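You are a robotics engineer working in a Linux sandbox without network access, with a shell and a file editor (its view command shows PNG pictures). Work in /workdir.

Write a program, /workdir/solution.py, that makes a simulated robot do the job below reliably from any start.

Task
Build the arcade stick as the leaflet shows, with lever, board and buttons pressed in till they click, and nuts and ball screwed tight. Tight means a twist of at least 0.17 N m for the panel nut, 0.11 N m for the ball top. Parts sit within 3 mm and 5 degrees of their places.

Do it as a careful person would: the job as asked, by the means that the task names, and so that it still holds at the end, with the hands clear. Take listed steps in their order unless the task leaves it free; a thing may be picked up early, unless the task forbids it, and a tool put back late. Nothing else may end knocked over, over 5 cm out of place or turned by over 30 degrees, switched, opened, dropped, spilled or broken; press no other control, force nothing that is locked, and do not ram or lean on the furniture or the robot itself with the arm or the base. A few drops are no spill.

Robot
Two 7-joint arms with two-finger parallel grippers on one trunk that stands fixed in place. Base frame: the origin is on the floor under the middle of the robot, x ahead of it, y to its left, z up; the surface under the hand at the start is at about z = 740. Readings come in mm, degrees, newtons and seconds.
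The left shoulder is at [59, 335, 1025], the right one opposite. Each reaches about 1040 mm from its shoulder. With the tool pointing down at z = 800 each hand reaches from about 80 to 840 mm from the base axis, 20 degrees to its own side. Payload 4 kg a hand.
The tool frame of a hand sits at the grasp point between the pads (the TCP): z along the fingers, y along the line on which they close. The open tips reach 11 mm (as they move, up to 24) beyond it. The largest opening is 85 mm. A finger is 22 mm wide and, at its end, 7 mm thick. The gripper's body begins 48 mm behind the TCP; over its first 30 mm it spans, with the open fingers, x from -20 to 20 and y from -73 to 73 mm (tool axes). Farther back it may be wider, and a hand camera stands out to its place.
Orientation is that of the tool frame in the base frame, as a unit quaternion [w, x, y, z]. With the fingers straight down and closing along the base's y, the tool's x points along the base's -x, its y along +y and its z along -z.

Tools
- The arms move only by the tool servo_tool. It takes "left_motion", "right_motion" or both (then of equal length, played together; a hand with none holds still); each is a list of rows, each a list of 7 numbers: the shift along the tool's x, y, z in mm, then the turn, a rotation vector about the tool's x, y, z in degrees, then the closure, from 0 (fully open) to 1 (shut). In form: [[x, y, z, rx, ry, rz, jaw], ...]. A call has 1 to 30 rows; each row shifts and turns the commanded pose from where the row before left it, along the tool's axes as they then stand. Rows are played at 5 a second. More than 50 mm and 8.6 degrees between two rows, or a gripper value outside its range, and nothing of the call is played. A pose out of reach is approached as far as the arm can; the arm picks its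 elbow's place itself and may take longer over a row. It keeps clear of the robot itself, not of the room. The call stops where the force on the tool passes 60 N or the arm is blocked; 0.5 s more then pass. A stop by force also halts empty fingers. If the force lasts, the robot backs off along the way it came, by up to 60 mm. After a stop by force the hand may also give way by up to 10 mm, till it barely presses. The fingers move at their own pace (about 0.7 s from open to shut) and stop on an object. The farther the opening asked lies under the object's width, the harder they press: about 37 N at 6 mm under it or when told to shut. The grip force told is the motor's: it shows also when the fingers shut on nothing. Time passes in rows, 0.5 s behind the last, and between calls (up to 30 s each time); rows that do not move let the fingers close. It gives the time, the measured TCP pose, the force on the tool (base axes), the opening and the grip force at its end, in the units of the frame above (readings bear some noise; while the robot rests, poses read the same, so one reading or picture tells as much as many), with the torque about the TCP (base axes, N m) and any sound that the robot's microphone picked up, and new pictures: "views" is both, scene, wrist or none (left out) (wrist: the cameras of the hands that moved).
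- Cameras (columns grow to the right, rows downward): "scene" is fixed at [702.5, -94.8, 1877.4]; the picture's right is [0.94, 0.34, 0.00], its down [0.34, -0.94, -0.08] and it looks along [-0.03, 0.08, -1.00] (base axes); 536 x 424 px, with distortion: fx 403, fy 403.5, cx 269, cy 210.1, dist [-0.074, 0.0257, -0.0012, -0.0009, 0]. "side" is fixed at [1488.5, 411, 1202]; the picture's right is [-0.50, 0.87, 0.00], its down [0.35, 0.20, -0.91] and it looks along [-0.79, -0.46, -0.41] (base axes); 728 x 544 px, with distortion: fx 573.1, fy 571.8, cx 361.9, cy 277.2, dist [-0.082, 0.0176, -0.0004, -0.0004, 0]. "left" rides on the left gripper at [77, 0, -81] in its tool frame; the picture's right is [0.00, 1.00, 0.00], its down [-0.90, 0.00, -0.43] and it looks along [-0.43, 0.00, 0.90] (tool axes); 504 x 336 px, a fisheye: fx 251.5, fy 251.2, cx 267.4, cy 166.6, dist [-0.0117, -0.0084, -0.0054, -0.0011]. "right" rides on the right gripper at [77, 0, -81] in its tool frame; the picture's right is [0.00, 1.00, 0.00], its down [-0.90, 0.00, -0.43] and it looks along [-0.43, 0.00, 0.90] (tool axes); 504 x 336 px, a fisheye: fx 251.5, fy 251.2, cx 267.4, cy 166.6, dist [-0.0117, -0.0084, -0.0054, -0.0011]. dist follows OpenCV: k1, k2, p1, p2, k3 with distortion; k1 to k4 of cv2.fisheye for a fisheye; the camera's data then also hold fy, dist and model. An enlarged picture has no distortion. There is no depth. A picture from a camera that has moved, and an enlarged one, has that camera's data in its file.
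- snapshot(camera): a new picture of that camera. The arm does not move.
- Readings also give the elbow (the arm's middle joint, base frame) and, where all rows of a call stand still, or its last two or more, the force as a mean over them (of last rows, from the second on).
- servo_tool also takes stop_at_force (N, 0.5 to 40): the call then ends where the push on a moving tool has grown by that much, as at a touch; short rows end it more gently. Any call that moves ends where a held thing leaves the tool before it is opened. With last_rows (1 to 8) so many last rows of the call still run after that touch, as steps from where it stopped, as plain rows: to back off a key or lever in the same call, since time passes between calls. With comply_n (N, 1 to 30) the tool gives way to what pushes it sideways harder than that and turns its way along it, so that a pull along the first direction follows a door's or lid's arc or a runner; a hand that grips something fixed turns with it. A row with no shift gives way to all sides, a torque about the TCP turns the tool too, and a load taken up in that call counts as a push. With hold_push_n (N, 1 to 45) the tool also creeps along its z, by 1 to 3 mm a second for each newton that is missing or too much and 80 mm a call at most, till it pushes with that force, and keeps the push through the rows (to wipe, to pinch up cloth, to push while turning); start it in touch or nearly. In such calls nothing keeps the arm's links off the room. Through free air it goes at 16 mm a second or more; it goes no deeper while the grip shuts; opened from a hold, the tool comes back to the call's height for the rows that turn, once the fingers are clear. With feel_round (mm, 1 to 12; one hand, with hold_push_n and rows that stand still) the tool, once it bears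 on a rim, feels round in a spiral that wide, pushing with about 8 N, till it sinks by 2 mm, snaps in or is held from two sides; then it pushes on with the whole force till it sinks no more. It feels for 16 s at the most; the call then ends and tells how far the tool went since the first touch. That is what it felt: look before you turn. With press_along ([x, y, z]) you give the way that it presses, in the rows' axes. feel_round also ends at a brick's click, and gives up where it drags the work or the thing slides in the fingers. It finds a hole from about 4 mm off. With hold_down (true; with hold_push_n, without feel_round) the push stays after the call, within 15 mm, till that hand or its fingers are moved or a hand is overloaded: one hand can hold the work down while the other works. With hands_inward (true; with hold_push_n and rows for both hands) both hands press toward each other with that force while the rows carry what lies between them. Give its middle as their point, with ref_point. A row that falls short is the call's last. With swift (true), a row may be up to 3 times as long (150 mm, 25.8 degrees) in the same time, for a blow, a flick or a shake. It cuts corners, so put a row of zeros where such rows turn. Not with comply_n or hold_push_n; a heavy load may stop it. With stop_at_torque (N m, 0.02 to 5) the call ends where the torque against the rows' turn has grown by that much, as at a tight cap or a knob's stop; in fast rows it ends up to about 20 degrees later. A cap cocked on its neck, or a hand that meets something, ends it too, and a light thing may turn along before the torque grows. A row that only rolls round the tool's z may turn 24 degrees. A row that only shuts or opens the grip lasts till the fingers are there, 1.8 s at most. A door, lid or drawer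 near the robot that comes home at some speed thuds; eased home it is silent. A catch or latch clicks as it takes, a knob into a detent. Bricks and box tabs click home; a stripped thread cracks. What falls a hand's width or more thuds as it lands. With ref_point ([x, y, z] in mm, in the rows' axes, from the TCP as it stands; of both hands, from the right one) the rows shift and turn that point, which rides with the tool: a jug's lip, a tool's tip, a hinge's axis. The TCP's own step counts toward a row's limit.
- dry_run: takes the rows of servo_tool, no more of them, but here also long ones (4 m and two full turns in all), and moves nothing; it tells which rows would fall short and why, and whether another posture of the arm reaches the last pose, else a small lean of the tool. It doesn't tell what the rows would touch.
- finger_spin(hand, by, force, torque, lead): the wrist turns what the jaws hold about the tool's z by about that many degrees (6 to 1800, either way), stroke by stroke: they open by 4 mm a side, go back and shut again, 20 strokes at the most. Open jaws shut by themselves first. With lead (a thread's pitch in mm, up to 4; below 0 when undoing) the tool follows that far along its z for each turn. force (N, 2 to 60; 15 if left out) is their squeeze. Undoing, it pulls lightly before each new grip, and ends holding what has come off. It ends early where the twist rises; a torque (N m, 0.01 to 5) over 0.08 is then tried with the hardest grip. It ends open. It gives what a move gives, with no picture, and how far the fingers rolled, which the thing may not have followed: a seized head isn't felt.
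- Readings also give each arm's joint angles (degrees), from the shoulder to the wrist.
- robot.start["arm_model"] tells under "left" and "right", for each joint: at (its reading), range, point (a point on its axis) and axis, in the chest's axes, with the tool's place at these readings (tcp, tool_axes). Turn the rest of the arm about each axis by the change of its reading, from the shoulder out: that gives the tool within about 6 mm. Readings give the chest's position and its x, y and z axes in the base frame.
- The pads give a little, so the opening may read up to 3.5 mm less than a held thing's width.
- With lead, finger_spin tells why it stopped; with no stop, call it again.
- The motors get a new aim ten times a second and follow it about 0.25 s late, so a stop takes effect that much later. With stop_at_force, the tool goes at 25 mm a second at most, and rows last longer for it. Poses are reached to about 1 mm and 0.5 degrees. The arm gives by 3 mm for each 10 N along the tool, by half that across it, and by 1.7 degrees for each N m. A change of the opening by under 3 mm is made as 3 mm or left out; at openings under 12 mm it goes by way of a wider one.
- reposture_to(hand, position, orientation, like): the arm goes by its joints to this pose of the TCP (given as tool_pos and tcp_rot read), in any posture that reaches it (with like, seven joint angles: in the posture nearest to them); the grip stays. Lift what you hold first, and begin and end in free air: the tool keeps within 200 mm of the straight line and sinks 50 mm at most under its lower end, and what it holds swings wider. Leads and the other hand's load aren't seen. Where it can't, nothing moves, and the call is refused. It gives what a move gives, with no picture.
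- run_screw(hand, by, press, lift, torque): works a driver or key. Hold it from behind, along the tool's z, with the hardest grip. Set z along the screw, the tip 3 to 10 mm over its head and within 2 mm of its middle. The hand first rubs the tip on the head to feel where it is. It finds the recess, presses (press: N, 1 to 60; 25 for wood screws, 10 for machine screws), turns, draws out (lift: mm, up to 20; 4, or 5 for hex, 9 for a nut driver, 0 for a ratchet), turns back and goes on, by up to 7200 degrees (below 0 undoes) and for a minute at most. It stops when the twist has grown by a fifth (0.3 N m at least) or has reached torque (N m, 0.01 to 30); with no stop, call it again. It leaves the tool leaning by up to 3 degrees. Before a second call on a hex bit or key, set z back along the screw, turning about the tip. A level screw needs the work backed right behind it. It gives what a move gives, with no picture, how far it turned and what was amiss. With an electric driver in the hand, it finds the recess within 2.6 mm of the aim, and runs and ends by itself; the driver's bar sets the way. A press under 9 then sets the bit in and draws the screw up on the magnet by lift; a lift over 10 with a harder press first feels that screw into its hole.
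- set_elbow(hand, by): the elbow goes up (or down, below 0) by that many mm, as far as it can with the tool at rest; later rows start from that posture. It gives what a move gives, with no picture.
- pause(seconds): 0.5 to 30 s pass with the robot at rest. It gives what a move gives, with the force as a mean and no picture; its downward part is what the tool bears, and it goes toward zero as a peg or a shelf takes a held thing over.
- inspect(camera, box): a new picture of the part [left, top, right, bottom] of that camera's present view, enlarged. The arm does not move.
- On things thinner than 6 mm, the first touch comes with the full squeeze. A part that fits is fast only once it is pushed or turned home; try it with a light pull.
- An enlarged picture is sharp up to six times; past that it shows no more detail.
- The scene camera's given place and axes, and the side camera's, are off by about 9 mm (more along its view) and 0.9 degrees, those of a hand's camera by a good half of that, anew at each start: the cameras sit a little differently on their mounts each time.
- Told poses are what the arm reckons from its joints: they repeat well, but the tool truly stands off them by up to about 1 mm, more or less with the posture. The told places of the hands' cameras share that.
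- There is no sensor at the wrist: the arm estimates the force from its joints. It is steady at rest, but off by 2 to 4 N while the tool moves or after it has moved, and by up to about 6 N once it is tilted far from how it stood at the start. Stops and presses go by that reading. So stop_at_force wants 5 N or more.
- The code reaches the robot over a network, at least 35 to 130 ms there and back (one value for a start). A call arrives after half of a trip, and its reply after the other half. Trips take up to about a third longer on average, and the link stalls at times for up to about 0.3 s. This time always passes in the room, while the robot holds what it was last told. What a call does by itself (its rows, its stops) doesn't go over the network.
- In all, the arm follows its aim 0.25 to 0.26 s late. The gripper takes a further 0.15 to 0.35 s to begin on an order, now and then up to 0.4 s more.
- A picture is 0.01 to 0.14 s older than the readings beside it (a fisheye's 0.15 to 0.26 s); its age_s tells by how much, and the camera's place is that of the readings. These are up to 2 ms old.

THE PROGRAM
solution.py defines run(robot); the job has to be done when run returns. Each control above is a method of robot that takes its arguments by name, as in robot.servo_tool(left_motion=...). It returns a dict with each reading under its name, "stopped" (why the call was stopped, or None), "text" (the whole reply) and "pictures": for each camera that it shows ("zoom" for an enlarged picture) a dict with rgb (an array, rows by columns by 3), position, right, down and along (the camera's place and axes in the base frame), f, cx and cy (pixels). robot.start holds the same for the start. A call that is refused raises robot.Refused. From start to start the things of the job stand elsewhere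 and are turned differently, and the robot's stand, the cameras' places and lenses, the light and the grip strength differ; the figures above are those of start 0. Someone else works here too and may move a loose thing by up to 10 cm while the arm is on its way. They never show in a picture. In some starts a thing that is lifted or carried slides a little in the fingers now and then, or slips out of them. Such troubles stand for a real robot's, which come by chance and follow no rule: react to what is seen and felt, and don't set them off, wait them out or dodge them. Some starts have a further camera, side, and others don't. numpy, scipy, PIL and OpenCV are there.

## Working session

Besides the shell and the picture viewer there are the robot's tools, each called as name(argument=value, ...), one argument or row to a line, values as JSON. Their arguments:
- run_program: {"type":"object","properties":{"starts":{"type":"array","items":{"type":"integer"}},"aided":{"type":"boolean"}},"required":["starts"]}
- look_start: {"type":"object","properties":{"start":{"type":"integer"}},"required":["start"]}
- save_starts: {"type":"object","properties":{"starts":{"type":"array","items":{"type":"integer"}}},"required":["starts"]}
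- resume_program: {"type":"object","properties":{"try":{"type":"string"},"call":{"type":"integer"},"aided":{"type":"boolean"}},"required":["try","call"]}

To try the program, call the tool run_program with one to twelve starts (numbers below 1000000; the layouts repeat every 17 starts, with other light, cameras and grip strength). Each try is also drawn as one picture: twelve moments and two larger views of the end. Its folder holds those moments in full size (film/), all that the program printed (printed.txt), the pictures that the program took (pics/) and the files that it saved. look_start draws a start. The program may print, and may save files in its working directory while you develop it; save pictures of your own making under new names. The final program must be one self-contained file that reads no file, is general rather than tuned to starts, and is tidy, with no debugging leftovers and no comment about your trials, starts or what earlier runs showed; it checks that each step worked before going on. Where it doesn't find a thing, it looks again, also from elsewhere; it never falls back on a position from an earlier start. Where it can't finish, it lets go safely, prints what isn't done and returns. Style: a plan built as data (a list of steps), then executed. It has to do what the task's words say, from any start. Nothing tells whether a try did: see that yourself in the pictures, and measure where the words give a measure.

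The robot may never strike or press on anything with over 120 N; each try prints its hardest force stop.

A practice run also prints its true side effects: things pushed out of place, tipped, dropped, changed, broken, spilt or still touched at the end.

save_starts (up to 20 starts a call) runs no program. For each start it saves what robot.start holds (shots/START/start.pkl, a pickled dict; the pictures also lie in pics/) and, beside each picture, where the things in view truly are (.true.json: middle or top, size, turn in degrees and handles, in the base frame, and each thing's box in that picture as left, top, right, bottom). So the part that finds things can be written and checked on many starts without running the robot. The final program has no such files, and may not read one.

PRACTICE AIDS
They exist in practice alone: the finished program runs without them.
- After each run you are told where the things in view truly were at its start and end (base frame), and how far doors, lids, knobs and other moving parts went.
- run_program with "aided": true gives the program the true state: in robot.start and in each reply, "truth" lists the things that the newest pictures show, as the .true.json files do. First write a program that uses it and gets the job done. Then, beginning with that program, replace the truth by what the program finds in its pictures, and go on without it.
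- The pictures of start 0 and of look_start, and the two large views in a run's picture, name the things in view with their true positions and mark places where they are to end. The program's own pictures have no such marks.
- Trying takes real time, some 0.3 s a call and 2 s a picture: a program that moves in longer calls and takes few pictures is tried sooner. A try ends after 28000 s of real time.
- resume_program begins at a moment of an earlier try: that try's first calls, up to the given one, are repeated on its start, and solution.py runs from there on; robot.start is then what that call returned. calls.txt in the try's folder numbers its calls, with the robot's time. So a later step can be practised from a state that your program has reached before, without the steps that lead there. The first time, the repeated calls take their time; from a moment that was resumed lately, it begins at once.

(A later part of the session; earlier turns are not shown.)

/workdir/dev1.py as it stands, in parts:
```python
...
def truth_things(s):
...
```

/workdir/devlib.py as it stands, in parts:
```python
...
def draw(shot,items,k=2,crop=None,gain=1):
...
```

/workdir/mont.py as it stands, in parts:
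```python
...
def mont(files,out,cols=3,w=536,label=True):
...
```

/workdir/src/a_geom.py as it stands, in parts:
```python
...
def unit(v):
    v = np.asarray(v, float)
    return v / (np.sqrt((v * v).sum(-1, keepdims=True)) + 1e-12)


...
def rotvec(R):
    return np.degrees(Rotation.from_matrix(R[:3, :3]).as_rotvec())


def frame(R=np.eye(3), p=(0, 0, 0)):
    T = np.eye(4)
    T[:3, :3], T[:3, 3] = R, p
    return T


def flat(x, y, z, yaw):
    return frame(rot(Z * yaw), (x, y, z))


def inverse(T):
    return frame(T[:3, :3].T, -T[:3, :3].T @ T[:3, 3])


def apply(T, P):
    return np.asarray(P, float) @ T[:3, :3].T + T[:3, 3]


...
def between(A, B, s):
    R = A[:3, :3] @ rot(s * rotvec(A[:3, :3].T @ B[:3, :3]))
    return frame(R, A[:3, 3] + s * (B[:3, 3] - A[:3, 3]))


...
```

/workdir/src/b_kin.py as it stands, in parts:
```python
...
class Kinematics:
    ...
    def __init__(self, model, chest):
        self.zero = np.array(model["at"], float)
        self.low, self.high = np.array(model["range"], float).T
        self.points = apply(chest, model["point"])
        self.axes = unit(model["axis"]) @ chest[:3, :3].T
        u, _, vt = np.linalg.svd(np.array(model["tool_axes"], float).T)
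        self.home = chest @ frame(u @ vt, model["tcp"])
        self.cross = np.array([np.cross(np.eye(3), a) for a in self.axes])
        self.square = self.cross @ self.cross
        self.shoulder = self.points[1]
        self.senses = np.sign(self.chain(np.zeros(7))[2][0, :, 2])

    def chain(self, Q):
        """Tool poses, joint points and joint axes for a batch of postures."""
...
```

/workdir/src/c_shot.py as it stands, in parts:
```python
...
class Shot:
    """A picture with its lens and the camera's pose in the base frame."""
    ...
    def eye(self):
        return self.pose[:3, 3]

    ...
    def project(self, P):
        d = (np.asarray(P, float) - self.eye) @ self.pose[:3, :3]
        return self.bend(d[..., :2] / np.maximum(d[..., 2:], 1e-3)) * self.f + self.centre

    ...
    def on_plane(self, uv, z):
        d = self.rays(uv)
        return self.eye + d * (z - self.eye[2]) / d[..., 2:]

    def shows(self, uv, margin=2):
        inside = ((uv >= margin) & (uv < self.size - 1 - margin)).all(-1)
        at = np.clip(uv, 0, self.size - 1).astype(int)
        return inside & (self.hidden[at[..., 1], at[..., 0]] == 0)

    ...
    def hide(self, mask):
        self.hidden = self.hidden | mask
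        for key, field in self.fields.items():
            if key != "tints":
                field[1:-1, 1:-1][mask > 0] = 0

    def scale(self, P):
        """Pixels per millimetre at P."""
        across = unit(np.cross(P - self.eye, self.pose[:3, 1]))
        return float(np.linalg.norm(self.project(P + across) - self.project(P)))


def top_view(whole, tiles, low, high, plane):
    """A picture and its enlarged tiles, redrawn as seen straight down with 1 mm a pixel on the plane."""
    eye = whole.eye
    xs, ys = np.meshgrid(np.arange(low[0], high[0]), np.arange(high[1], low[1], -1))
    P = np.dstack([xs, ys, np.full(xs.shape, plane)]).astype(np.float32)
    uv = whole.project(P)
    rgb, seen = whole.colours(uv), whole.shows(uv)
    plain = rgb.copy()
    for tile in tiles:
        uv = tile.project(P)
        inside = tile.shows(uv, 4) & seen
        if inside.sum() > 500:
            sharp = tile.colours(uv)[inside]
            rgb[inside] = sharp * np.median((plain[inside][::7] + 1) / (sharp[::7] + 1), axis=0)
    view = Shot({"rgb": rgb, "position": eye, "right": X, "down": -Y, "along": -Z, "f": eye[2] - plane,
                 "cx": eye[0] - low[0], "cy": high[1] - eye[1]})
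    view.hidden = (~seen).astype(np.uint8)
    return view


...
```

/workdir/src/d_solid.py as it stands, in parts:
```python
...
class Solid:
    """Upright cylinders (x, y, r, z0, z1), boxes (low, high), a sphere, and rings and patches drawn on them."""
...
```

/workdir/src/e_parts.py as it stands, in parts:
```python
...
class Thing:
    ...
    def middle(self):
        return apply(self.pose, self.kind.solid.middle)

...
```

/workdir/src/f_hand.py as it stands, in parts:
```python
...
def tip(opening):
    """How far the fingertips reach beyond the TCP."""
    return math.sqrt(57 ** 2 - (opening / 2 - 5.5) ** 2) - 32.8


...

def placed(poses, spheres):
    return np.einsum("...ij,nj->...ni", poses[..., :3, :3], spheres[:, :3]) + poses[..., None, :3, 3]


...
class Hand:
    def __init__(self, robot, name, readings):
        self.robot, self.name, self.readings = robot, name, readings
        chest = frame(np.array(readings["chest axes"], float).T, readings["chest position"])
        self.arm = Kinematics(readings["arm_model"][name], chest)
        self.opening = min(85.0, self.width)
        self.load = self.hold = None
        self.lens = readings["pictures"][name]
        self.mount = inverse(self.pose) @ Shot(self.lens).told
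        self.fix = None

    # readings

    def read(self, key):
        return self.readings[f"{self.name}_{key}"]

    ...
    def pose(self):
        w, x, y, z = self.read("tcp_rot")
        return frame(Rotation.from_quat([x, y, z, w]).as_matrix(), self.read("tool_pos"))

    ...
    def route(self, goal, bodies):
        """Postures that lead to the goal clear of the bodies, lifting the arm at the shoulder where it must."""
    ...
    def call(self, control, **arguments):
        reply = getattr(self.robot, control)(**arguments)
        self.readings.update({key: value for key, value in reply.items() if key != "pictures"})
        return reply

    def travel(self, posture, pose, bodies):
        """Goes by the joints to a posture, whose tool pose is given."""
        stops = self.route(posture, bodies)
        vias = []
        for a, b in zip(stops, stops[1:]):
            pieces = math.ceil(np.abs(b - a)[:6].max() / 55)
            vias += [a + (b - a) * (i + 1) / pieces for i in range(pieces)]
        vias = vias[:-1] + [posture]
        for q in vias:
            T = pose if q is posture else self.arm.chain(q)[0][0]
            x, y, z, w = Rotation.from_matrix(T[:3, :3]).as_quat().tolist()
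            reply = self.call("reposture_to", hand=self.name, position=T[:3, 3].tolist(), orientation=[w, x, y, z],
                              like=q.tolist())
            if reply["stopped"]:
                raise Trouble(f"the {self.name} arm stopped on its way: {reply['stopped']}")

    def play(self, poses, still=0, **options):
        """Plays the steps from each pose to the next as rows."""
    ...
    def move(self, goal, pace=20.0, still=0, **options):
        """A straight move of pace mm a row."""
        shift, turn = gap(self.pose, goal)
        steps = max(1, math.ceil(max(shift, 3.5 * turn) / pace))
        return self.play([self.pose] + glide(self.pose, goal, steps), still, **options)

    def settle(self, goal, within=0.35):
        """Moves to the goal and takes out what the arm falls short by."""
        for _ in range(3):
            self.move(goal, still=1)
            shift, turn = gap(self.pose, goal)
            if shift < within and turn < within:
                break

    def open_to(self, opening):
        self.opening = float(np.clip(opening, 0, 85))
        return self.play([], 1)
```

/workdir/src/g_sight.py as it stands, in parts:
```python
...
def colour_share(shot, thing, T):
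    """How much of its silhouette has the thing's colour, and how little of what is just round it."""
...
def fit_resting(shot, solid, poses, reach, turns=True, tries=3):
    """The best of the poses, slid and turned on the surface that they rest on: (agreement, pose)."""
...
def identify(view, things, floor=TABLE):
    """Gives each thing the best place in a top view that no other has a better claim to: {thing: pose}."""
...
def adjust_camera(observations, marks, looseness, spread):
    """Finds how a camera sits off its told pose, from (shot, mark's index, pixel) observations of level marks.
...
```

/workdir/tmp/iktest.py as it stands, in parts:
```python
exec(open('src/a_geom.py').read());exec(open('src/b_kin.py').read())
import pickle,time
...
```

View /workdir/start0/pics/000_side.png

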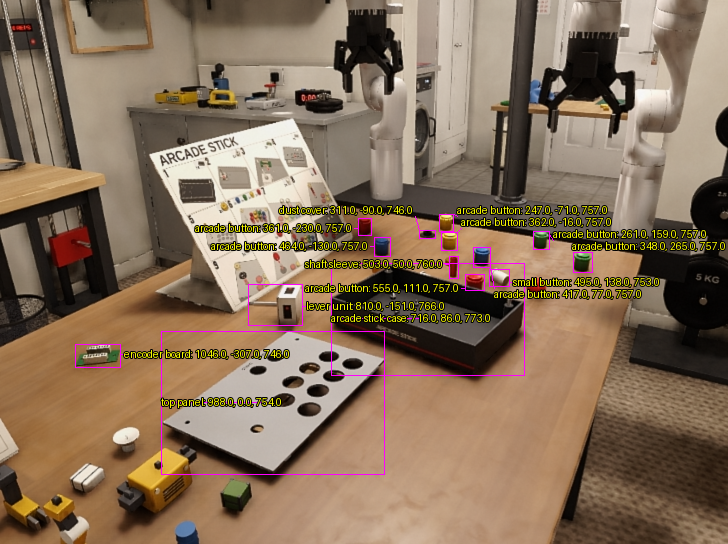

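```bash
cd /workdir && python -c "
import cv2
a=cv2.imread('tmp/leaf.png');print(a.shape)
cv2.imwrite('tmp/a.png',cv2.resize(a,None,fx=1300/a.shape[1],fy=1300/a.shape[1],interpolation=cv2.INTER_AREA))"; head -c 3000 all.txt; cat solution.py; cat tmp/t_survey.py; cat mont.py
```

```text
(1263, 1608, 3)
== 0 ['scene', 'right', 'left', 'side'] [481.1, 251.8, 1040.5] [421.1, -184.6, 1079.1] [-0.0, -0.0, 1024.7] [ 702.5  -94.8 1877.4] (424, 536, 3) (336, 504, 3) fisheye
   arcade button [247.0, -71.0, 757.0] [34.0, 34.0, 34.0] -68.0 0 [740.0, 774.0] 
   arcade button [261.0, 159.0, 757.0] [34.0, 34.0, 34.0] -170.0 0 [740.0, 774.0] 
   arcade button [348.0, 265.0, 757.0] [34.0, 34.0, 34.0] -119.0 0 [740.0, 774.0] 
   arcade button [361.0, -230.0, 757.0] [34.0, 34.0, 34.0] 89.0 0 [740.0, 774.0] 
   arcade button [362.0, -16.0, 757.0] [34.0, 34.0, 34.0] 12.0 0 [740.0, 774.0] 
   arcade button [417.0, 77.0, 757.0] [34.0, 34.0, 34.0] -134.0 0 [740.0, 774.0] 
   arcade button [464.0, -130.0, 757.0] [34.0, 34.0, 34.0] -101.0 0 [740.0, 774.0] 
   arcade button [555.0, 111.0, 757.0] [34.0, 34.0, 34.0] 160.0 0 [740.0, 774.0] 
   arcade stick case [716.0, 86.0, 773.0] [260.0, 170.0, 66.0] 82.0 0 [740.0, 806.0] 
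   dust cover [311.0, -90.0, 746.0] [38.0, 38.0, 12.0] 42.0 0 [740.0, 751.0] 
   encoder board [1046.0, -307.0, 746.0] [60.0, 34.0, 13.0] 132.0 0 [740.0, 753.0] 
   lever unit [810.0, -151.0, 766.0] [52.0, 52.0, 88.0] 115.0 90 [740.0, 792.0] 
   shaft sleeve [503.0, 50.0, 760.0] [14.0, 14.0, 41.0] -108.0 0 [740.0, 781.0] 
   small button [495.0, 138.0, 753.0] [28.0, 28.0, 34.0] 71.0 85 [738.0, 768.0] 
   small button [573.0, 22.0, 753.0] [28.0, 28.0, 34.0] 77.0 85 [738.0, 768.0] 
   top panel [988.0, 0.0, 754.0] [260.0, 170.0, 4.0] -180.0 0 [752.0, 756.0] 
== 1 ['scene', 'right', 'left', 'side'] [509.3, 303.5, 1007.5] [434.4, -151.1, 1080.8] [0.0, -0.0, 1024.7] [ 653.7  -26.5 1881.6] (424, 536, 3) (336, 504, 3) fisheye
   arcade button [239.0, -41.0, 757.0] [34.0, 34.0, 34.0] 171.0 0 [740.0, 774.0] 
   arcade button [307.0, 28.0, 757.0] [34.0, 34.0, 34.0] 31.0 0 [740.0, 774.0] 
   arcade button [376.0, 255.0, 757.0] [34.0, 34.0, 34.0] 67.0 0 [740.0, 774.0] 
   arcade button [385.0, 138.0, 757.0] [34.0, 34.0, 34.0] 80.0 0 [740.0, 774.0] 
   arcade button [443.0, -62.0, 757.0] [34.0, 34.0, 34.0] 68.0 0 [740.0, 774.0] 
   arcade button [444.0, 313.0, 757.0] [34.0, 34.0, 34.0] 88.0 0 [740.0, 774.0] 
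   arcade button [466.0, 82.0, 757.0] [34.0, 34.0, 34.0] -145.0 0 [740.0, 774.0] 
   arcade button [613.0, -85.0, 757.0] [34.0, 34.0, 34.0] 97.0 0 [740.0, 774.0] 
   arcade stick case [670.0, 95.0, 773.0] [260.0, 170.0, 66.0] 180.0 0 [740.0, 806.0] 
   dust cover [567.0, 303.0, 746.0] [38.0, 38.0, 12.0] -116.0 0 [740.0, 751.0] 
   encoder board [754.0, -62.0, 746.0] [60.0, 34.0, 13.0] 43.0 0 [740.0, 753.0] 
   lever unit [965.0, -228.0, 766.0] [52.0, 52.0, 88.0] -14.0 90 [740.0, 792.0] 
   shaft sleeve [228.0, 108.0, 760.0] [14.0, 14.0, 41.0] -24.0 0 [740.0, 781.0] 
   small button [371.0, -13.0, 753.0] [28.0, 28.0, 34.0] -159.0 85 [738.0, 768.0] 
   small button [574.0, -37.0, 753.0] [28.0, 28.0, 34.0] -180.0 85 [738.0, 768.0] 
   top panel [964.0, 155.0, 754.0] [260.0, 170.0, 4.0] -163.0 0 [752.0, 756.0] 
== 2 ['scene', 'right', 'left', 'side'] [518.2, 440.8,exec(open('/workdir/dev1.py').read())
def run(robot):
    s=int(os.getcwd().split('start')[-1]) if 'start' in os.getcwd() else None
    if s is None:
        p=robot.start['left_tool_pos'];print(os.getcwd());return
    robot=Spy(robot);R=dict(robot.start);H=[Hand(robot,'left',R),Hand(robot,'right',R)]
    th=truth_things(s);B=[b for t in th for b in t.bodies()]
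    fog=[(Solid(boxes=[((250,-650,740),(1200,300,1010))]),np.eye(4))]
    def park(h,B):
        sg=1 if h.name=='left' else -1
        w=next(h.feasible([Way([tool_pose((270,sg*630,1110),sg*55)])],B,85));h.travel(w.posture,w.poses[0],B)
    for h in H:
        h.move(shifted(h.pose,Z*max(0,1070-h.pose[2,3])),30);park(h,fog)
    out={'tiles':[],'start':robot.start['pictures']}
    for j in range(3):
        for i in range(3):
            x,y=i*176,j*139
            out['tiles'].append(robot.inspect(camera='scene',box=[x,y,x+184,y+146])['pictures']['zoom'])
    bt=np.array([t.middle for t in th if t.kind is BUTTON])
    for h in H:
        out[h.name]=[]
        dens=np.exp(-(np.linalg.norm(bt[:,None]-bt,axis=2)/150)**2).sum(1)
        for k,yaw in enumerate((150,90,30,-30,-90,-150)):
            z=(860,990)[k%2]
            ways=[Way([tool_pose((*b[:2],z),yaw)],-3*d) for b,d in zip(bt,dens)]
            w=next(h.feasible(ways,B,85),None)
            if w is None: robot.note('no view');continue
            h.travel(w.posture,w.poses[0],B);h.play([],1)
            out[h.name].append(robot.snapshot(camera=h.name)['pictures'][h.name])
        park(h,B)
    pickle.dump(out,open('data.pkl','wb'))
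exec(open('dev1.py').read())
from mont import mont
ims=[]
for s in map(int,sys.argv[1:]):
    d=pickle.load(open(f'runs/011_start{s}/data.pkl','rb'))
    v=top_view(Shot(d['start']['scene']),[Shot(p) for p in d['tiles']],(170,-700),(1250,620),740)
    P=v.on_plane(np.dstack(np.meshgrid(np.arange(v.size[0]),np.arange(v.size[1]))),740)
    v.hide(((np.hypot(P[...,0]-59,abs(P[...,1])-335)>1120)|(P[...,0]<190)).astype(np.uint8));v0=v.hidden.copy()
    th=kit();t=time.time();F=identify(v,th);v.hidden=v0;tt=truth_things(s)
    o=f'{s} {time.time()-t:.1f}s'
    for t in th:
        if t not in F: o+=f' [{t.name} MISSING]';continue
        t.pose=F[t];c=[u for u in tt if u.kind is t.kind];e=''
        if c:
            u=min(c,key=lambda u:np.linalg.norm(u.middle-t.middle));e=f' d{np.linalg.norm(u.middle-t.middle):.0f}'
            if t.kind.period: e+=f' a{wrap(gap(u.pose,t.pose)[1],t.kind.period if t.rest=="upright" else 360):.0f}'
        o+=f' | {t.name[:7]} {t.score:.2f}{e}{"" if t.rest==t.kind.usual else " "+t.rest.upper()}'
    print(o)
    ims.append(draw(v,[(t.kind.solid,t.pose) for t in th if t in F],1)[150:1150])
mont(ims,'tmp/a.png',3,640)
import sys,cv2,numpy as np
def mont(files,out,cols=3,w=536,label=True):
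    ims=[]
    for f in files:
        im=cv2.imread(f) if isinstance(f,str) else f
        s=w/im.shape[1]
        im=cv2.resize(im,None,fx=s,fy=s,interpolation=cv2.INTER_AREA if s<1 else cv2.INTER_CUBIC)
        if label and isinstance(f,str): cv2.putText(im,f.split('/')[-1][:-4],(3,14),0,0.5,(255,255,0),1)
        ims.append(im)
    h=max(i.shape[0] for i in ims); w=max(i.shape[1] for i in ims)
    rows=(len(ims)+cols-1)//cols
    M=np.zeros((rows*h,cols*w,3),np.uint8)
    for k,i in enumerate(ims): M[k//cols*h:k//cols*h+i.shape[0],k%cols*w:k%cols*w+i.shape[1]]=i
    cv2.imwrite(out,M)
if __name__=='__main__':
    mont(sys.argv[4:],sys.argv[1],int(sys.argv[2]),int(sys.argv[3]))
```

View /workdir/tmp/a.png

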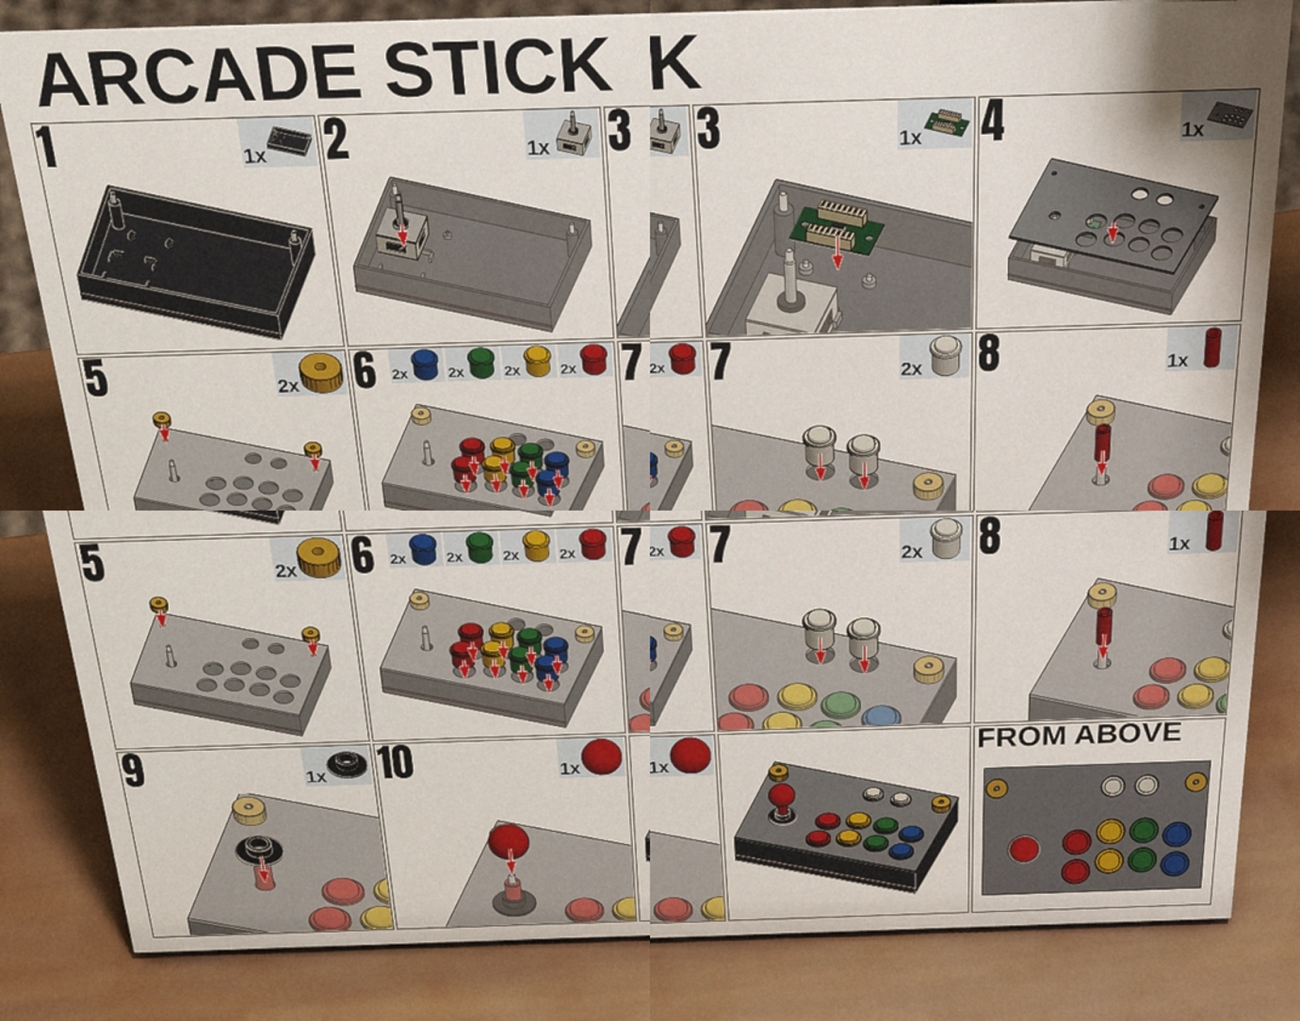

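```bash
cd /workdir && cat > tmp/t_cal.py <<'E'
exec(open('dev1.py').read())
from mont import mont
def gripper(opening):
    h,t=opening/2,tip(opening)
    side=[((-11,h,t-38),(11,h+7.5,t)),((-8,h,t-38),(8,h+14,t-6)),((-19.5,h-4,t-62),(19.5,h+30,t-36))]
    return Solid(boxes=side+[((a[0],-b[1],a[2]),(b[0],-a[1],b[2])) for a,b in side]+[((-20,-60,-100),(20,60,-48))])
d=pickle.load(open(f'runs/011_start17/data.pkl','rb'))
mount=frame(np.column_stack([(0,1,0),(-.9,0,-.43),(-.43,0,.9)]),(77,0,-81))
ims=[]
for p in d['left']:
    s=Shot(p);T=s.told@inverse(mount)
    ims.append(draw(s,[(gripper(85),T)],1.25,gain=1.4))
print({k:v for k,v in p.items() if k!='rgb'})
mont(ims,'tmp/a.png',3,630)
E
python tmp/t_cal.py
```

```text
{'position': array([ 295.4,  -55.7, 1072.3]), 'right': array([-0.5 ,  0.86, -0.  ]), 'down': array([0.78, 0.46, 0.43]), 'along': array([ 0.38,  0.21, -0.9 ]), 'f': 251.5, 'cx': 267.4, 'cy': 166.6, 'fy': 251.2, 'dist': array([-0.01, -0.01, -0.01, -0.  ]), 'model': 'fisheye', 'age_s': 0.168}
```

View /workdir/tmp/a.png

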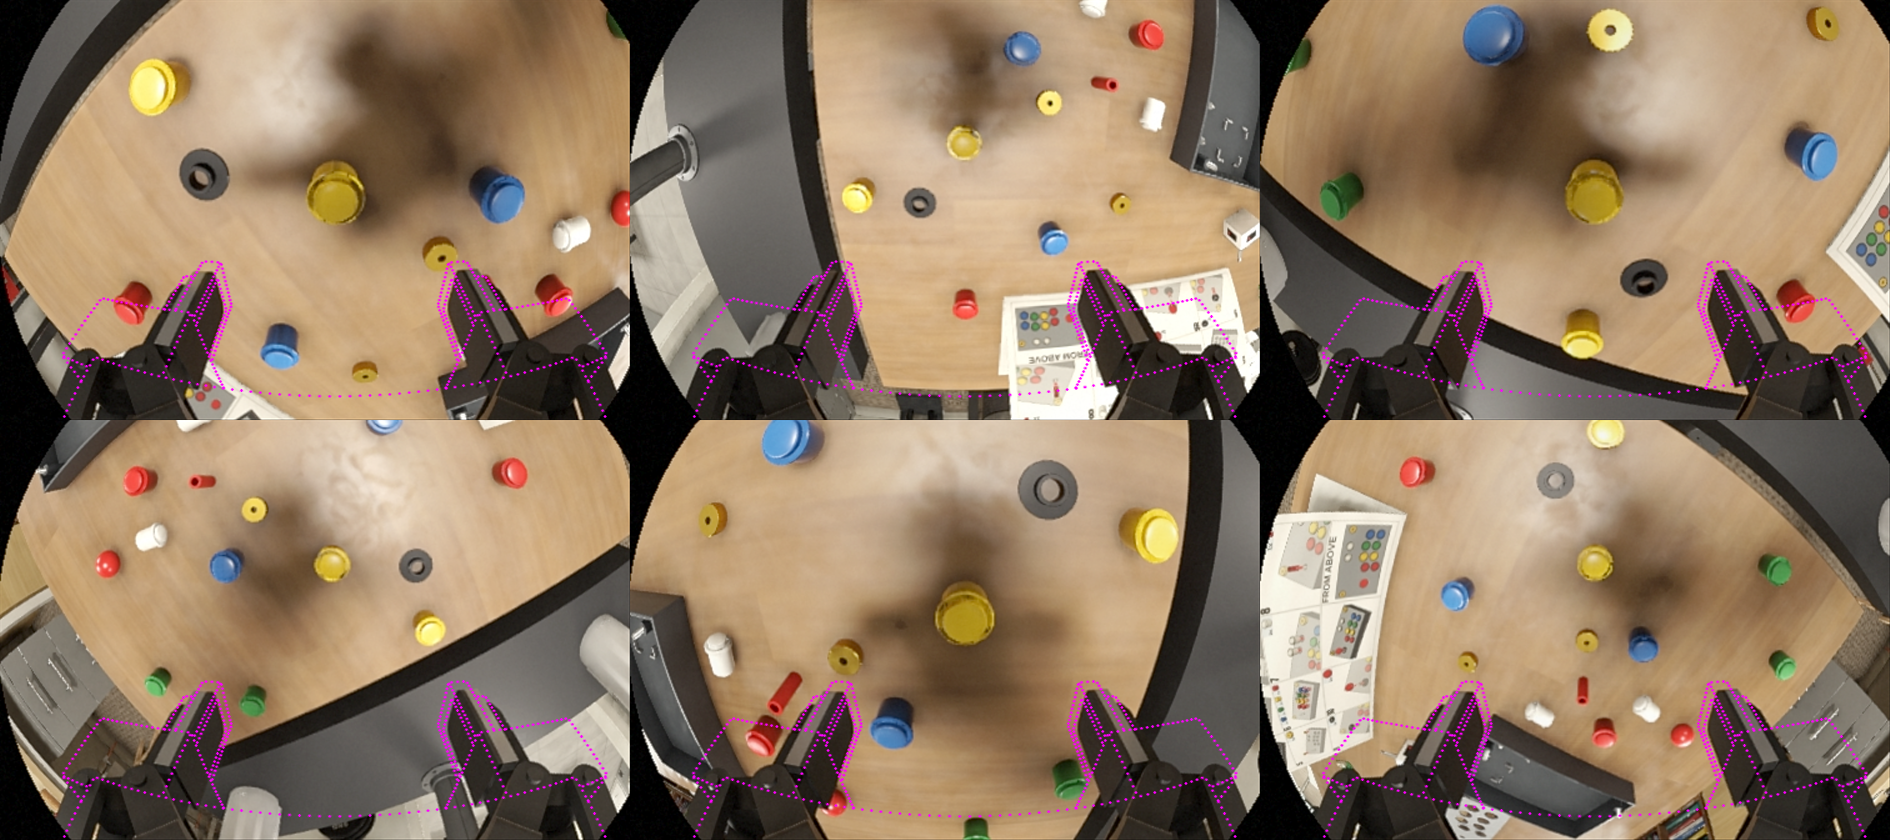

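```bash
cd /workdir && cat > tmp/t_cal.py <<'E'
exec(open('dev1.py').read())
from mont import mont
def gripper(opening):
    h,t=opening/2,tip(opening)
    side=[((-11,h,t-38),(11,h+7.5,t)),((-8,h,t-38),(8,h+14,t-6)),((-19.5,h-4,t-62),(19.5,h+30,t-36))]
    return Solid(boxes=side+[((a[0],-b[1],a[2]),(b[0],-a[1],b[2])) for a,b in side]+[((-20,-60,-100),(20,60,-48))])
mount=frame(np.column_stack([(0,1,0),(-.9,0,-.43),(-.43,0,.9)]),(77,0,-81))
TOP=(0,0,30)
for s in map(int,sys.argv[1:]):
    d=pickle.load(open(f'runs/011_start{s}/data.pkl','rb'))
    f=f'tmp/found{s}.pkl'
    th=kit()
    if not os.path.exists(f):
        v=top_view(Shot(d['start']['scene']),[Shot(p) for p in d['tiles']],(170,-700),(1250,620),740)
        P=v.on_plane(np.dstack(np.meshgrid(np.arange(v.size[0]),np.arange(v.size[1]))),740)
        v.hide(((np.hypot(P[...,0]-59,abs(P[...,1])-335)>1120)|(P[...,0]<190)).astype(np.uint8))
        F=identify(v,th);pickle.dump([F.get(t) for t in th],open(f,'wb'))
    for t,T in zip(th,pickle.load(open(f,'rb'))): t.pose=T
    tt=truth_things(s)
    marks=[t for t in th if t.kind is BUTTON]
    scene=Shot(d['start']['scene']);sobs=[scene.project(apply(t.pose,TOP)) for t in marks]
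    allobs={t:scene.project(t.middle) for t in th}
    for hand in('left','right'):
        t0=time.time()
        shots=[Shot(p) for p in d[hand]]
        for sh in shots: sh.blockers=[(gripper(85),sh.told@inverse(mount))]
        P=np.array([apply(t.pose,TOP) for t in marks])
        for reach in (45,4):
            obs=[]
            for sh in shots:
                for i,t in enumerate(marks):
                    T=frame(p=P[i]-TOP)
                    if not sh.shows(sh.project(P[i]),20) or unit(P[i]-sh.eye)[2]>-.7 or unit(P[i]-sh.eye)@sh.pose[:3,2]<.7: continue
                    sc,T=fit_resting(sh,BUTTON.solid,[T],reach,False)
                    if sc*colour_share(sh,t,T)>.4: obs.append((sh,i,sh.project(apply(T,TOP))))
            fix,P,res=adjust_camera(obs,P,25.,np.array([3,3,3,.4,.4,.4]))
            print(s,hand,len(obs),'fix',fix[:3,3],rotvec(fix),'res',np.percentile(res,[50,80,95,100]),f'{time.time()-t0:.1f}s')
        seen=np.bincount([i for _,i,_ in obs],minlength=8)
        e=np.array([min((p-u.middle for u in tt if u.kind is BUTTON),key=np.linalg.norm)[:2] for p in P])
        print('  ',seen,e[seen>1].mean(0),e[seen>1].std(0))
    fix,Q,res=adjust_camera([(scene,i,uv) for i,uv in enumerate(sobs) if seen[i]>1],P,.3,np.array([6,6,9,.7,.7,.7]))
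    print('  scene',fix[:3,3],rotvec(fix),res.max())
    print('  ',{t.name:min((scene.on_plane(uv,t.middle[2])-u.middle for u in tt if u.kind is t.kind),key=np.linalg.norm)[:2].round(1).tolist() for t,uv in allobs.items() if t.kind in(CASE,PANEL,LEVER,BOARD)})
E
python tmp/t_cal.py 17 18 19 20 21 22
```

```text
17 left 23 fix [ 0.72 -0.6  11.  ] [-0.39  0.22  0.1 ] res [0.23 0.5  1.84 2.28] 1.8s
17 left 23 fix [ 0.29 -0.08  8.42] [-0.35  0.25  0.11] res [0.19 0.68 1.4  2.05] 3.4s
   [3 4 0 3 0 6 2 5] [ 0.65 -0.12] [1.   1.01]
17 right 23 fix [-3.62  0.33 -8.12] [-0.68  0.42  0.29] res [0.26 0.89 1.76 3.45] 2.0s
17 right 25 fix [ -4.2    2.03 -11.25] [-0.45  0.54  0.36] res [0.26 0.67 1.44 2.06] 3.7s
   [3 4 0 4 0 6 2 6] [ 0.58 -0.22] [0.72 0.7 ]
  scene [ 1.21 20.57 -7.06] [ 0.42  0.37 -1.22] 0.31810724868395
   {'case': [0.5, 0.3], 'lever': [0.5, 0.7], 'board': [4.3, -1.7], 'panel': [0.5, 0.9]}
18 left 26 fix [1.56 4.74 7.12] [-0.35  0.16  0.08] res [0.21 0.63 1.56 2.31] 2.7s
18 left 25 fix [2.19 3.3  5.27] [-0.74  0.06 -0.01] res [0.21 0.47 1.32 1.54] 4.4s
   [2 6 4 2 2 6 0 3] [ 1.56 -0.31] [1.05 1.42]
18 right 24 fix [1.13 1.77 2.7 ] [0.03 0.46 0.13] res [0.23 0.47 0.99 1.86] 2.2s
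18 right 24 fix [1.02 2.1  3.12] [0.07 0.46 0.17] res [0.2  0.38 1.44 1.98] 3.7s
   [2 6 4 2 2 5 0 3] [-0.15  0.23] [1.29 1.51]
  scene [-10.44   8.4  -22.8 ] [-0.53  0.32  0.9 ] 0.2533436234375145
   {'case': [3.2, -0.6], 'lever': [6.3, -6.2], 'board': [3.7, -2.9], 'panel': [8.0, -1.7]}
19 left 25 fix [ 1.27 -0.52 -1.79] [-0.26  0.11  0.03] res [0.18 0.84 1.65 2.64] 2.1s
19 left 25 fix [ 1.69 -0.29 -1.56] [-0.23 -0.   -0.05] res [0.2  0.63 0.99 2.48] 3.1s
   [4 4 2 2 6 6 0 1] [0.26 0.11] [1.33 0.94]
19 right 24 fix [-1.68 -2.26 -4.63] [-0.38 -0.25 -0.05] res [0.24 0.57 1.51 2.41] 2.0s
19 right 24 fix [-1.25 -1.71 -3.26] [-0.24 -0.34 -0.1 ] res [0.16 0.41 0.94 1.69] 3.2s
   [4 4 2 1 6 6 0 1] [-0.01  0.12] [0.93 0.36]
  scene [ -2.98 -11.13  -2.65] [-0.77  0.45 -0.61] 1.1278722661625937
   {'case': [-1.2, 0.6], 'lever': [-0.6, 2.3], 'board': [-0.7, 0.7], 'panel': [-1.1, 1.1]}
20 left 35 fix [ 1.28 -4.32 -3.14] [ 0.28 -0.15 -0.07] res [0.31 0.61 1.17 1.74] 3.0s
20 left 34 fix [ 0.58 -4.62 -4.19] [ 0.21 -0.03  0.  ] res [0.3  0.58 1.28 1.92] 5.2s
   [2 6 6 2 5 6 1 6] [ 0.66 -0.4 ] [1.84 0.83]
20 right 34 fix [-1.68 -1.87  3.91] [0.01 0.09 0.08] res [0.18 0.48 1.11 1.58] 1.8s
20 right 33 fix [-1.54 -1.71  3.77] [0.05 0.08 0.07] res [0.25 0.53 1.02 1.93] 3.5s
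   [2 6 6 2 5 6 0 6] [-0.7  -0.98] [0.91 1.07]
  scene [ 0.91  2.01 -5.64] [0.13 0.09 0.72] 0.3863688938723106
   {'case': [0.5, -2.4], 'lever': [3.4, -8.0], 'board': [4.5, -8.5], 'panel': [5.7, -5.7]}
21 left 31 fix [ 1.87 -1.17 -1.18] [-0.06 -0.15 -0.13] res [0.26 0.99 2.63 5.61] 2.3s
21 left 32 fix [ 1.77 -1.35 -0.71] [-0.05 -0.18 -0.14] res [0.23 0.7  1.91 3.9 ] 4.1s
   [5 3 4 2 4 6 2 6] [-4.66 -8.55] [14.56 23.15]
21 right 31 fix [-3.7   0.51  2.74] [ 0.39 -0.09  0.08] res [0.24 0.78 2.53 3.52] 2.0s
21 right 32 fix [-3.22  0.04  2.07] [ 0.27 -0.15  0.05] res [0.25 0.6  1.77 7.51] 3.8s
   [5 3 4 2 4 6 2 6] [-4.81 -9.28] [13.56 22.78]
  scene [ -1.74 -12.72 -16.88] [-0.17  0.75 -0.79] 6.857245311867234
   {'case': [4.4, 3.6], 'lever': [8.0, 0.3], 'board': [6.9, 1.6], 'panel': [6.4, 3.5]}
22 left 27 fix [4.42 1.22 0.95] [-0.24  0.71  0.09] res [0.3  0.81 1.98 2.79] 2.4s
22 left 25 fix [ 4.6   1.11 -0.78] [-0.33  0.66  0.1 ] res [0.27 0.73 1.32 2.82] 3.8s
   [6 5 6 6 0 0 2 0] [0.14 0.26] [0.94 1.08]
22 right 26 fix [-0.97 -0.8   0.49] [0.13 0.48 0.16] res [0.28 0.82 1.65 2.  ] 3.0s
22 right 25 fix [-1.65 -1.34 -0.36] [0.05 0.66 0.25] res [0.26 0.7  1.55 2.07] 4.6s
   [6 5 6 6 0 0 2 0] [0.39 0.34] [0.8  1.06]
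  scene [1.29 2.46 3.97] [-0.3   1.26 -1.49] 0.9626688725683473
   {'case': [-0.5, 1.5], 'lever': [-4.1, 5.2], 'board': [-2.7, 4.7], 'panel': [-5.6, 3.6]}
```

```bash
cd /workdir && python - <<'E'
import re
p='src/f_hand.py';s=open(p).read()
s=s.replace('''def placed(poses, spheres):''','''def gripper(opening):
    """What the fingers hide from the hand's camera."""
    h, t = opening / 2, tip(opening)
    side = [((-11, h, t - 38), (11, h + 7.5, t)), ((-8, h, t - 38), (8, h + 13, t - 8)), ((-19.5, h - 2, t - 62), (19.5, h + 30, t - 38))]
    other = [((a[0], -b[1], a[2]), (b[0], -a[1], b[2])) for a, b in side]
    return Solid(boxes=side + other + [((-20, -60, -100), (20, 60, -48))])


def placed(poses, spheres):''')
s=s.replace('''        self.fix = None

    # readings''','''        self.fix = np.eye(4)
        self.parked = False

    # readings''')
s=s.replace('''    def travel(self, posture, pose, bodies):
        """Goes by the joints to a posture, whose tool pose is given."""
        stops = self.route(posture, bodies)
''','''    def travel(self, posture, pose, bodies):
        """Goes by the joints to a posture, whose tool pose is given."""
        stops, self.parked = self.route(posture, bodies), False
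''')
s=s.replace('''    def settle(self, goal, within=0.35):
        """Moves to the goal and takes out what the arm falls short by."""
        for _ in range(3):
            self.move(goal, still=1)
            shift, turn = gap(self.pose, goal)
            if shift < within and turn < within:
                break

    def open_to(self, opening):
        self.opening = float(np.clip(opening, 0, 85))
        return self.play([], 1)
''','''    def settle(self, goal, within=0.3):
        """Moves to the goal and takes out what the arm falls short by."""
        for share in (1.0, 0.7, 0.6, 0.5):
            if max(gap(self.pose, goal)) > within:
                self.move(between(self.pose, goal, share), still=1)

    def roll(self, by, bodies):
        """Turns the last joint alone."""
        self.travel(self.joints + by * np.eye(7)[6], self.pose @ flat(0, 0, 0, by * self.arm.roll_sense), bodies)

    def open_to(self, opening):
        self.opening = float(np.clip(opening, 0, 85))
        return self.play([], 1)

    def look(self, P=None, half=60.0):
        """A picture from the hand's camera: the whole view, or what lies within half mm of P, enlarged."""
        self.play([], 1)
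        if P is None:
            shot = Shot(self.call("snapshot", camera=self.name)["pictures"][self.name], self.fix)
        else:
            whole = Shot(self.lens)
            whole.pose = self.pose @ self.mount @ self.fix
            r = np.clip(half * whole.scale(P), 30, whole.size.min() / 2 - 1)
            uv = np.clip(whole.project(P), r, whole.size - r - 1)
            picture = self.call("inspect", camera=self.name, box=np.r_[uv - r, uv + r].round().astype(int).tolist())
            shot = Shot(picture["pictures"]["zoom"], self.fix)
            shot = Shot(reduced(picture["pictures"]["zoom"], min(1.0, 3.0 / shot.scale(P))), self.fix)
        shot.blockers = [(gripper(self.width), self.pose)]
        return shot
''')
open(p,'w').write(s)
p='src/b_kin.py';s=open(p).read()
s=s.replace('''        self.senses = np.sign(self.chain(np.zeros(7))[2][0, :, 2])
''','''        self.senses = np.sign(self.chain(np.zeros(7))[2][0, :, 2])
        self.roll_sense = np.sign(self.axes[6] @ self.home[:3, 2])
''')
open(p,'w').write(s)
p='src/c_shot.py';s=open(p).read()
s=s.replace('''def top_view(whole''','''def reduced(picture, k):
    """An enlarged picture, scaled down by k."""
    rgb = cv2.resize(np.asarray(picture["rgb"]), None, fx=k, fy=k, interpolation=cv2.INTER_AREA)
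    return dict(picture, rgb=rgb, f=k * picture["f"], fy=k * picture.get("fy", picture["f"]),
                cx=k * (picture["cx"] + 0.5) - 0.5, cy=k * (picture["cy"] + 0.5) - 0.5)


def top_view(whole''')
open(p,'w').write(s)
E
python - <<'E'
import pickle,numpy as np
d=pickle.load(open('/workdir/runs/007_start11/pics.pkl','rb'))
print(type(d), len(d))
x=d if isinstance(d,dict) else dict(enumerate(d))
for k in list(x)[:3]:
    v=x[k];print(k,type(v))
    if isinstance(v,dict): print({a:(b if a!='rgb' else b.shape) for a,b in v.items()})
    else: print([type(a) for a in v])
E
cat runs/011_start17/log.txt | head -30 | cut -c1-260; ls runs/011_start17
```

```text
<class 'dict'> 27
spin-135 <class 'dict'>
{'position': array([ 395.3,   65.4, 1001.6]), 'right': array([-0.7087,  0.7055,  0.0013]), 'down': array([0.6359, 0.6379, 0.4345]), 'along': array([ 0.3057,  0.3088, -0.9007]), 'f': 251.5, 'cx': 267.4, 'cy': 166.6, 'fy': 251.2, 'dist': array([-0.0117, -0.0084, -0.0054, -0.0011]), 'model': 'fisheye', 'age_s': 0.235, 'rgb': (336, 504, 3), 'reply': {'stopped': None, 't': 18.1, 'left_tool_pos': [449.7, 120.7, 919.2], 'left_tcp_rot': [0.001, -0.384, 0.924, 0.002], 'left_ft_force': [-1.2, 1.3, 0.3], 'left_torque': [-0.3, -0.37, -0.03], 'left_width': 85.3, 'left_grip_force': 0.0, 'left_joint angles': [12.1, 27.8, -23.4, 97.8, 12.9, 57.1, 94.7], 'left_elbow': [251.0, 295.2, 1397.9], 'right_tool_pos': [250.8, -520.3, 1100.1], 'right_tcp_rot': [0.0, 1.0, 0.003, 0.0], 'right_ft_force': [1.1, 0.1, 0.4], 'right_torque': [-0.02, 0.02, 0.0], 'right_width': 85.3, 'right_grip_force': 0.1, 'right_joint angles': [-75.1, -5.9, -26.1, 101.4, -2.6, 83.9, 49.8], 'right_elbow': [41.9, -287.1, 1443.1], 'chest position': [-0.1, 0.1, 1024.8], 'chest axes': [[1.0, 0.0, 0.0], [0.0, 1.0, 0.0], [0.0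, 0.0, 1.0]], "right joints allow a turn about the tool's z of": [230.0, -130.0], "left joints allow a turn about the tool's z of": [130.0, -340.0], 'left_mean force': [-1.13, 1.37, 0.31], 'right_mean force': [0.9, -0.03, 0.36]}}
spin-45 <class 'dict'>
{'position': array([ 505. ,   65.1, 1002.8]), 'right': array([-0.7069, -0.7074, -0.0052]), 'down': array([-0.6405,  0.6368,  0.4292]), 'along': array([-0.3004,  0.3067, -0.9031]), 'f': 251.5, 'cx': 267.4, 'cy': 166.6, 'fy': 251.2, 'dist': array([-0.0117, -0.0084, -0.0054, -0.0011]), 'model': 'fisheye', 'age_s': 0.242, 'rgb': (336, 504, 3), 'reply': {'stopped': None, 't': 21.8, 'left_tool_pos': [449.9, 119.4, 920.5], 'left_tcp_rot': [-0.001, 0.924, -0.382, 0.001], 'left_ft_force': [-1.1, 1.1, -0.6], 'left_torque': [-0.2, -0.19, -0.04], 'left_width': 85.3, 'left_grip_force': 0.0, 'left_joint angles': [28.1, 25.5, -0.3, 98.3, 0.4, 56.1, 16.3], 'left_elbow': [222.0, 249.0, 1405.1], 'right_tool_pos': [250.8, -520.3, 1100.1], 'right_tcp_rot': [0.0, 1.0, 0.003, 0.0], 'right_ft_force': [1.0, -0.2, 0.3], 'right_torque': [-0.01, 0.01, 0.01], 'right_width': 85.3, 'right_grip_force': 0.0, 'right_joint angles': [-75.1, -5.9, -26.1, 101.4, -2.6, 83.9, 49.8], 'right_elbow': [41.9, -287.1, 1443.1], 'chest position': [-0.1, 0.1, 1024.8], 'chest axes': [[1.0, 0.0, 0.0], [0.0, 1.0, 0.0], [0.0, 0.0, 1.0]], "right joints allow a turn about the tool's z of": [230.0, -130.0], "left joints allow a turn about the tool's z of": [220.0, -250.0], 'left_mean force': [-1.11, 1.04, -0.54], 'right_mean force': [0.97, -0.01, 0.22]}}
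spin45 <class 'dict'>
{'position': array([ 504.5,  174.6, 1003. ]), 'right': array([ 0.7029, -0.7113,  0.0048]), 'down': array([-0.644 , -0.6335,  0.4291]), 'along': array([-0.3021, -0.3047, -0.9033]), 'f': 251.5, 'cx': 267.4, 'cy': 166.6, 'fy': 251.2, 'dist': array([-0.0117, -0.0084, -0.0054, -0.0011]), 'model': 'fisheye', 'age_s': 0.214, 'rgb': (336, 504, 3), 'reply': {'stopped': None, 't': 25.4, 'left_tool_pos': [450.2, 119.5, 920.7], 'left_tcp_rot': [0.002, 0.925, 0.38, 0.001], 'left_ft_force': [-1.0, 0.4, -0.2], 'left_torque': [-0.29, -0.22, 0.06], 'left_width': 85.3, 'left_grip_force': 0.1, 'left_joint angles': [42.5, 26.0, 20.6, 99.0, -10.7, 56.7, -62.7], 'left_elbow': [200.8, 209.1, 1402.0], 'right_tool_pos': [250.8, -520.3, 1100.1], 'right_tcp_rot': [0.0, 1.0, 0.003, 0.0], 'right_ft_force': [0.8, 0.0, 0.2], 'right_torque': [-0.04, -0.03, 0.01], 'right_width': 85.3, 'right_grip_force': 0.0, 'right_joint angles': [-75.1, -5.9, -26.1, 101.4, -2.6, 83.9, 49.8], 'right_elbow': [41.9, -287.1, 1443.1], 'chest position': [-0.1, 0.1, 1024.8], 'chest axes': [[1.0, 0.0, 0.0], [0.0, 1.0, 0.0], [0.0, 0.0, 1.0]], "right joints allow a turn about the tool's z of": [230.0, -130.0], "left joints allow a turn about the tool's z of": [310.0, -160.0], 'left_mean force': [-1.1, 0.38, -0.09], 'right_mean force': [0.93, 0.04, 0.19]}}
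1 t1.4 servo_tool left=3r[-0.1,0.0,-70.4,0.0,0.0,0.0]j0.00 -> l [499.3,214.1,1070.2] F[-0.3,-0.8,-0.4] M[-0.05,0.01,0.15] w85.1 g0.1  
2 t5.6 reposture_to position=[441.2, 463.3, 1064.1] -> l [441.0,463.3,1064.6] F[0.4,-0.8,1.0] M[-0.12,0.02,-0.03] w85.1 g0.0 q[-39,22,-35,81,17,89,68] dq1.5  
3 t9.8 reposture_to position=[270.0, 630.0, 1110.0] -> l [269.8,630.1,1110.2] F[0.4,0.0,0.9] M[0.04,0.12,0.05] w85.1 g0.0 q[-58,7,-4,87,0,86,0] dq3.1  
4 t10.7 servo_tool right=1r[0.0,0.0,-10.1,0.0,0.0,0.0]j0.00 -> r [427.2,-170.2,1070.3] F[-1.3,0.7,-0.7] M[-0.16,-0.07,-0.2] w85.1 g0.0  
5 t18.7 reposture_to position=[270.0, -630.0, 1110.0] -> r [269.6,-629.6,1110.5] F[-0.9,0.9,0.2] M[-0.05,-0.06,-0.02] w85.1 g0.1 q[-54,7,2,87,0,86,1] dq2.4  
6 tNone inspect camera=scene box=[0, 0, 184, 146] pic1
7 tNone inspect camera=scene box=[176, 0, 360, 146] pic2
8 tNone inspect camera=scene box=[352, 0, 536, 146] pic3
9 tNone inspect camera=scene box=[0, 139, 184, 285] pic4
10 tNone inspect camera=scene box=[176, 139, 360, 285] pic5
11 tNone inspect camera=scene box=[352, 139, 536, 285] pic6
12 tNone inspect camera=scene box=[0, 278, 184, 424] pic7
13 tNone inspect camera=scene box=[176, 278, 360, 424] pic8
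14 tNone inspect camera=scene box=[352, 278, 536, 424] pic9
15 t24.4 reposture_to position=[487.9, 369.4, 984.2] -> l [487.7,369.2,983.8] F[0.0,0.5,0.6] M[-0.05,0.16,0.04] w85.1 g0.0 q[-14,21,-16,93,10,68,71] dq1.6  
16 t28.8 reposture_to position=[362.0, -16.0, 860.0] -> l [362.0,-16.2,860.0] F[-0.6,-0.3,1.3] M[0.02,-0.11,0.03] w85.1 g0.1 q[31,36,-27,99,20,51,144] dq1.9  
17 t29.6 servo_tool left=1r[0.0,0.0,0.0,0.0,0.0,0.0]j0.00 -> l [362.0,-16.2,860.0] F[-0.4,-0.2,1.0] M[0.0,-0.08,0.03] w85.1 g0.0  
18 tNone snapshot camera=left pic10
19 t44.7 reposture_to position=[362.0, -16.0, 990.0] -> l [362.0,-15.7,990.4] F[-0.7,0.4,0.9] M[0.06,0.07,0.06] w85.1 g0.1 q[50,23,1,88,0,69,-138] dq2.0  
20 t45.6 servo_tool left=1r[0.0,0.0,0.0,0.0,0.0,0.0]j0.00 -> l [362.0,-15.6,990.2] F[-0.6,0.5,0.9] M[0.07,0.09,0.06] w85.1 g0.0  
21 tNone snapshot camera=left pic11
22 t49.6 reposture_to position=[362.0, -16.0, 860.0] -> l [362.2,-15.9,859.7] F[-1.0,0.1,1.2] M[-0.13,0.01,0.08] w85.1 g0.0 q[48,33,-1,99,1,48,-80] dq0.6  
23 t50.4 servo_tool left=1r[0.0,0.0,0.0,0.0,0.0,0.0]j0.00 -> l [362.3,-16.0,860.2] F[-0.8,0.2,1.3] M[-0.15,0.05,0.08] w85.1 g0.0  
24 tNone snapshot camera=left pic12
25 t54.4 reposture_to position=[362.0, -16.0, 990.0] -> l [361.9,-15.9,990.4] F[0.2,-0.2,0.0] M[0.12,0.09,0.05] w85.1 g0.1 q[47,23,-2,88,1,69,-20] dq1.6  
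26 t55.2 servo_tool left=1r[0.0,0.0,0.0,0.0,0.0,0.0]j0.00 -> l [361.8,-16.0,990.1] F[0.1,-0.2,-0.2] M[0.13,0.08,0.06] w85.1 g0.0  
27 tNone snapshot camera=left pic13
28 t59.2 reposture_to position=[362.0, -16.0, 860.0] -> l [362.1,-15.7,859.9] F[0.0,-1.1,1.9] M[0.26,0.23,0.14] w85.1 g0.1 q[47,33,-2,100,2,48,40] dq1.4  
29 t60.0 servo_tool left=1r[0.0,0.0,0.0,0.0,0.0,0.0]j0.00 -> l [362.2,-15.8,860.3] F[0.0,-1.0,1.9] M[0.24,0.24,0.14] w85.1 g0.0  
30 tNone snapshot camera=left pic14
calls.txt
data.pkl
film
film.png
log.txt
pics
printed.txt
solution.py
```

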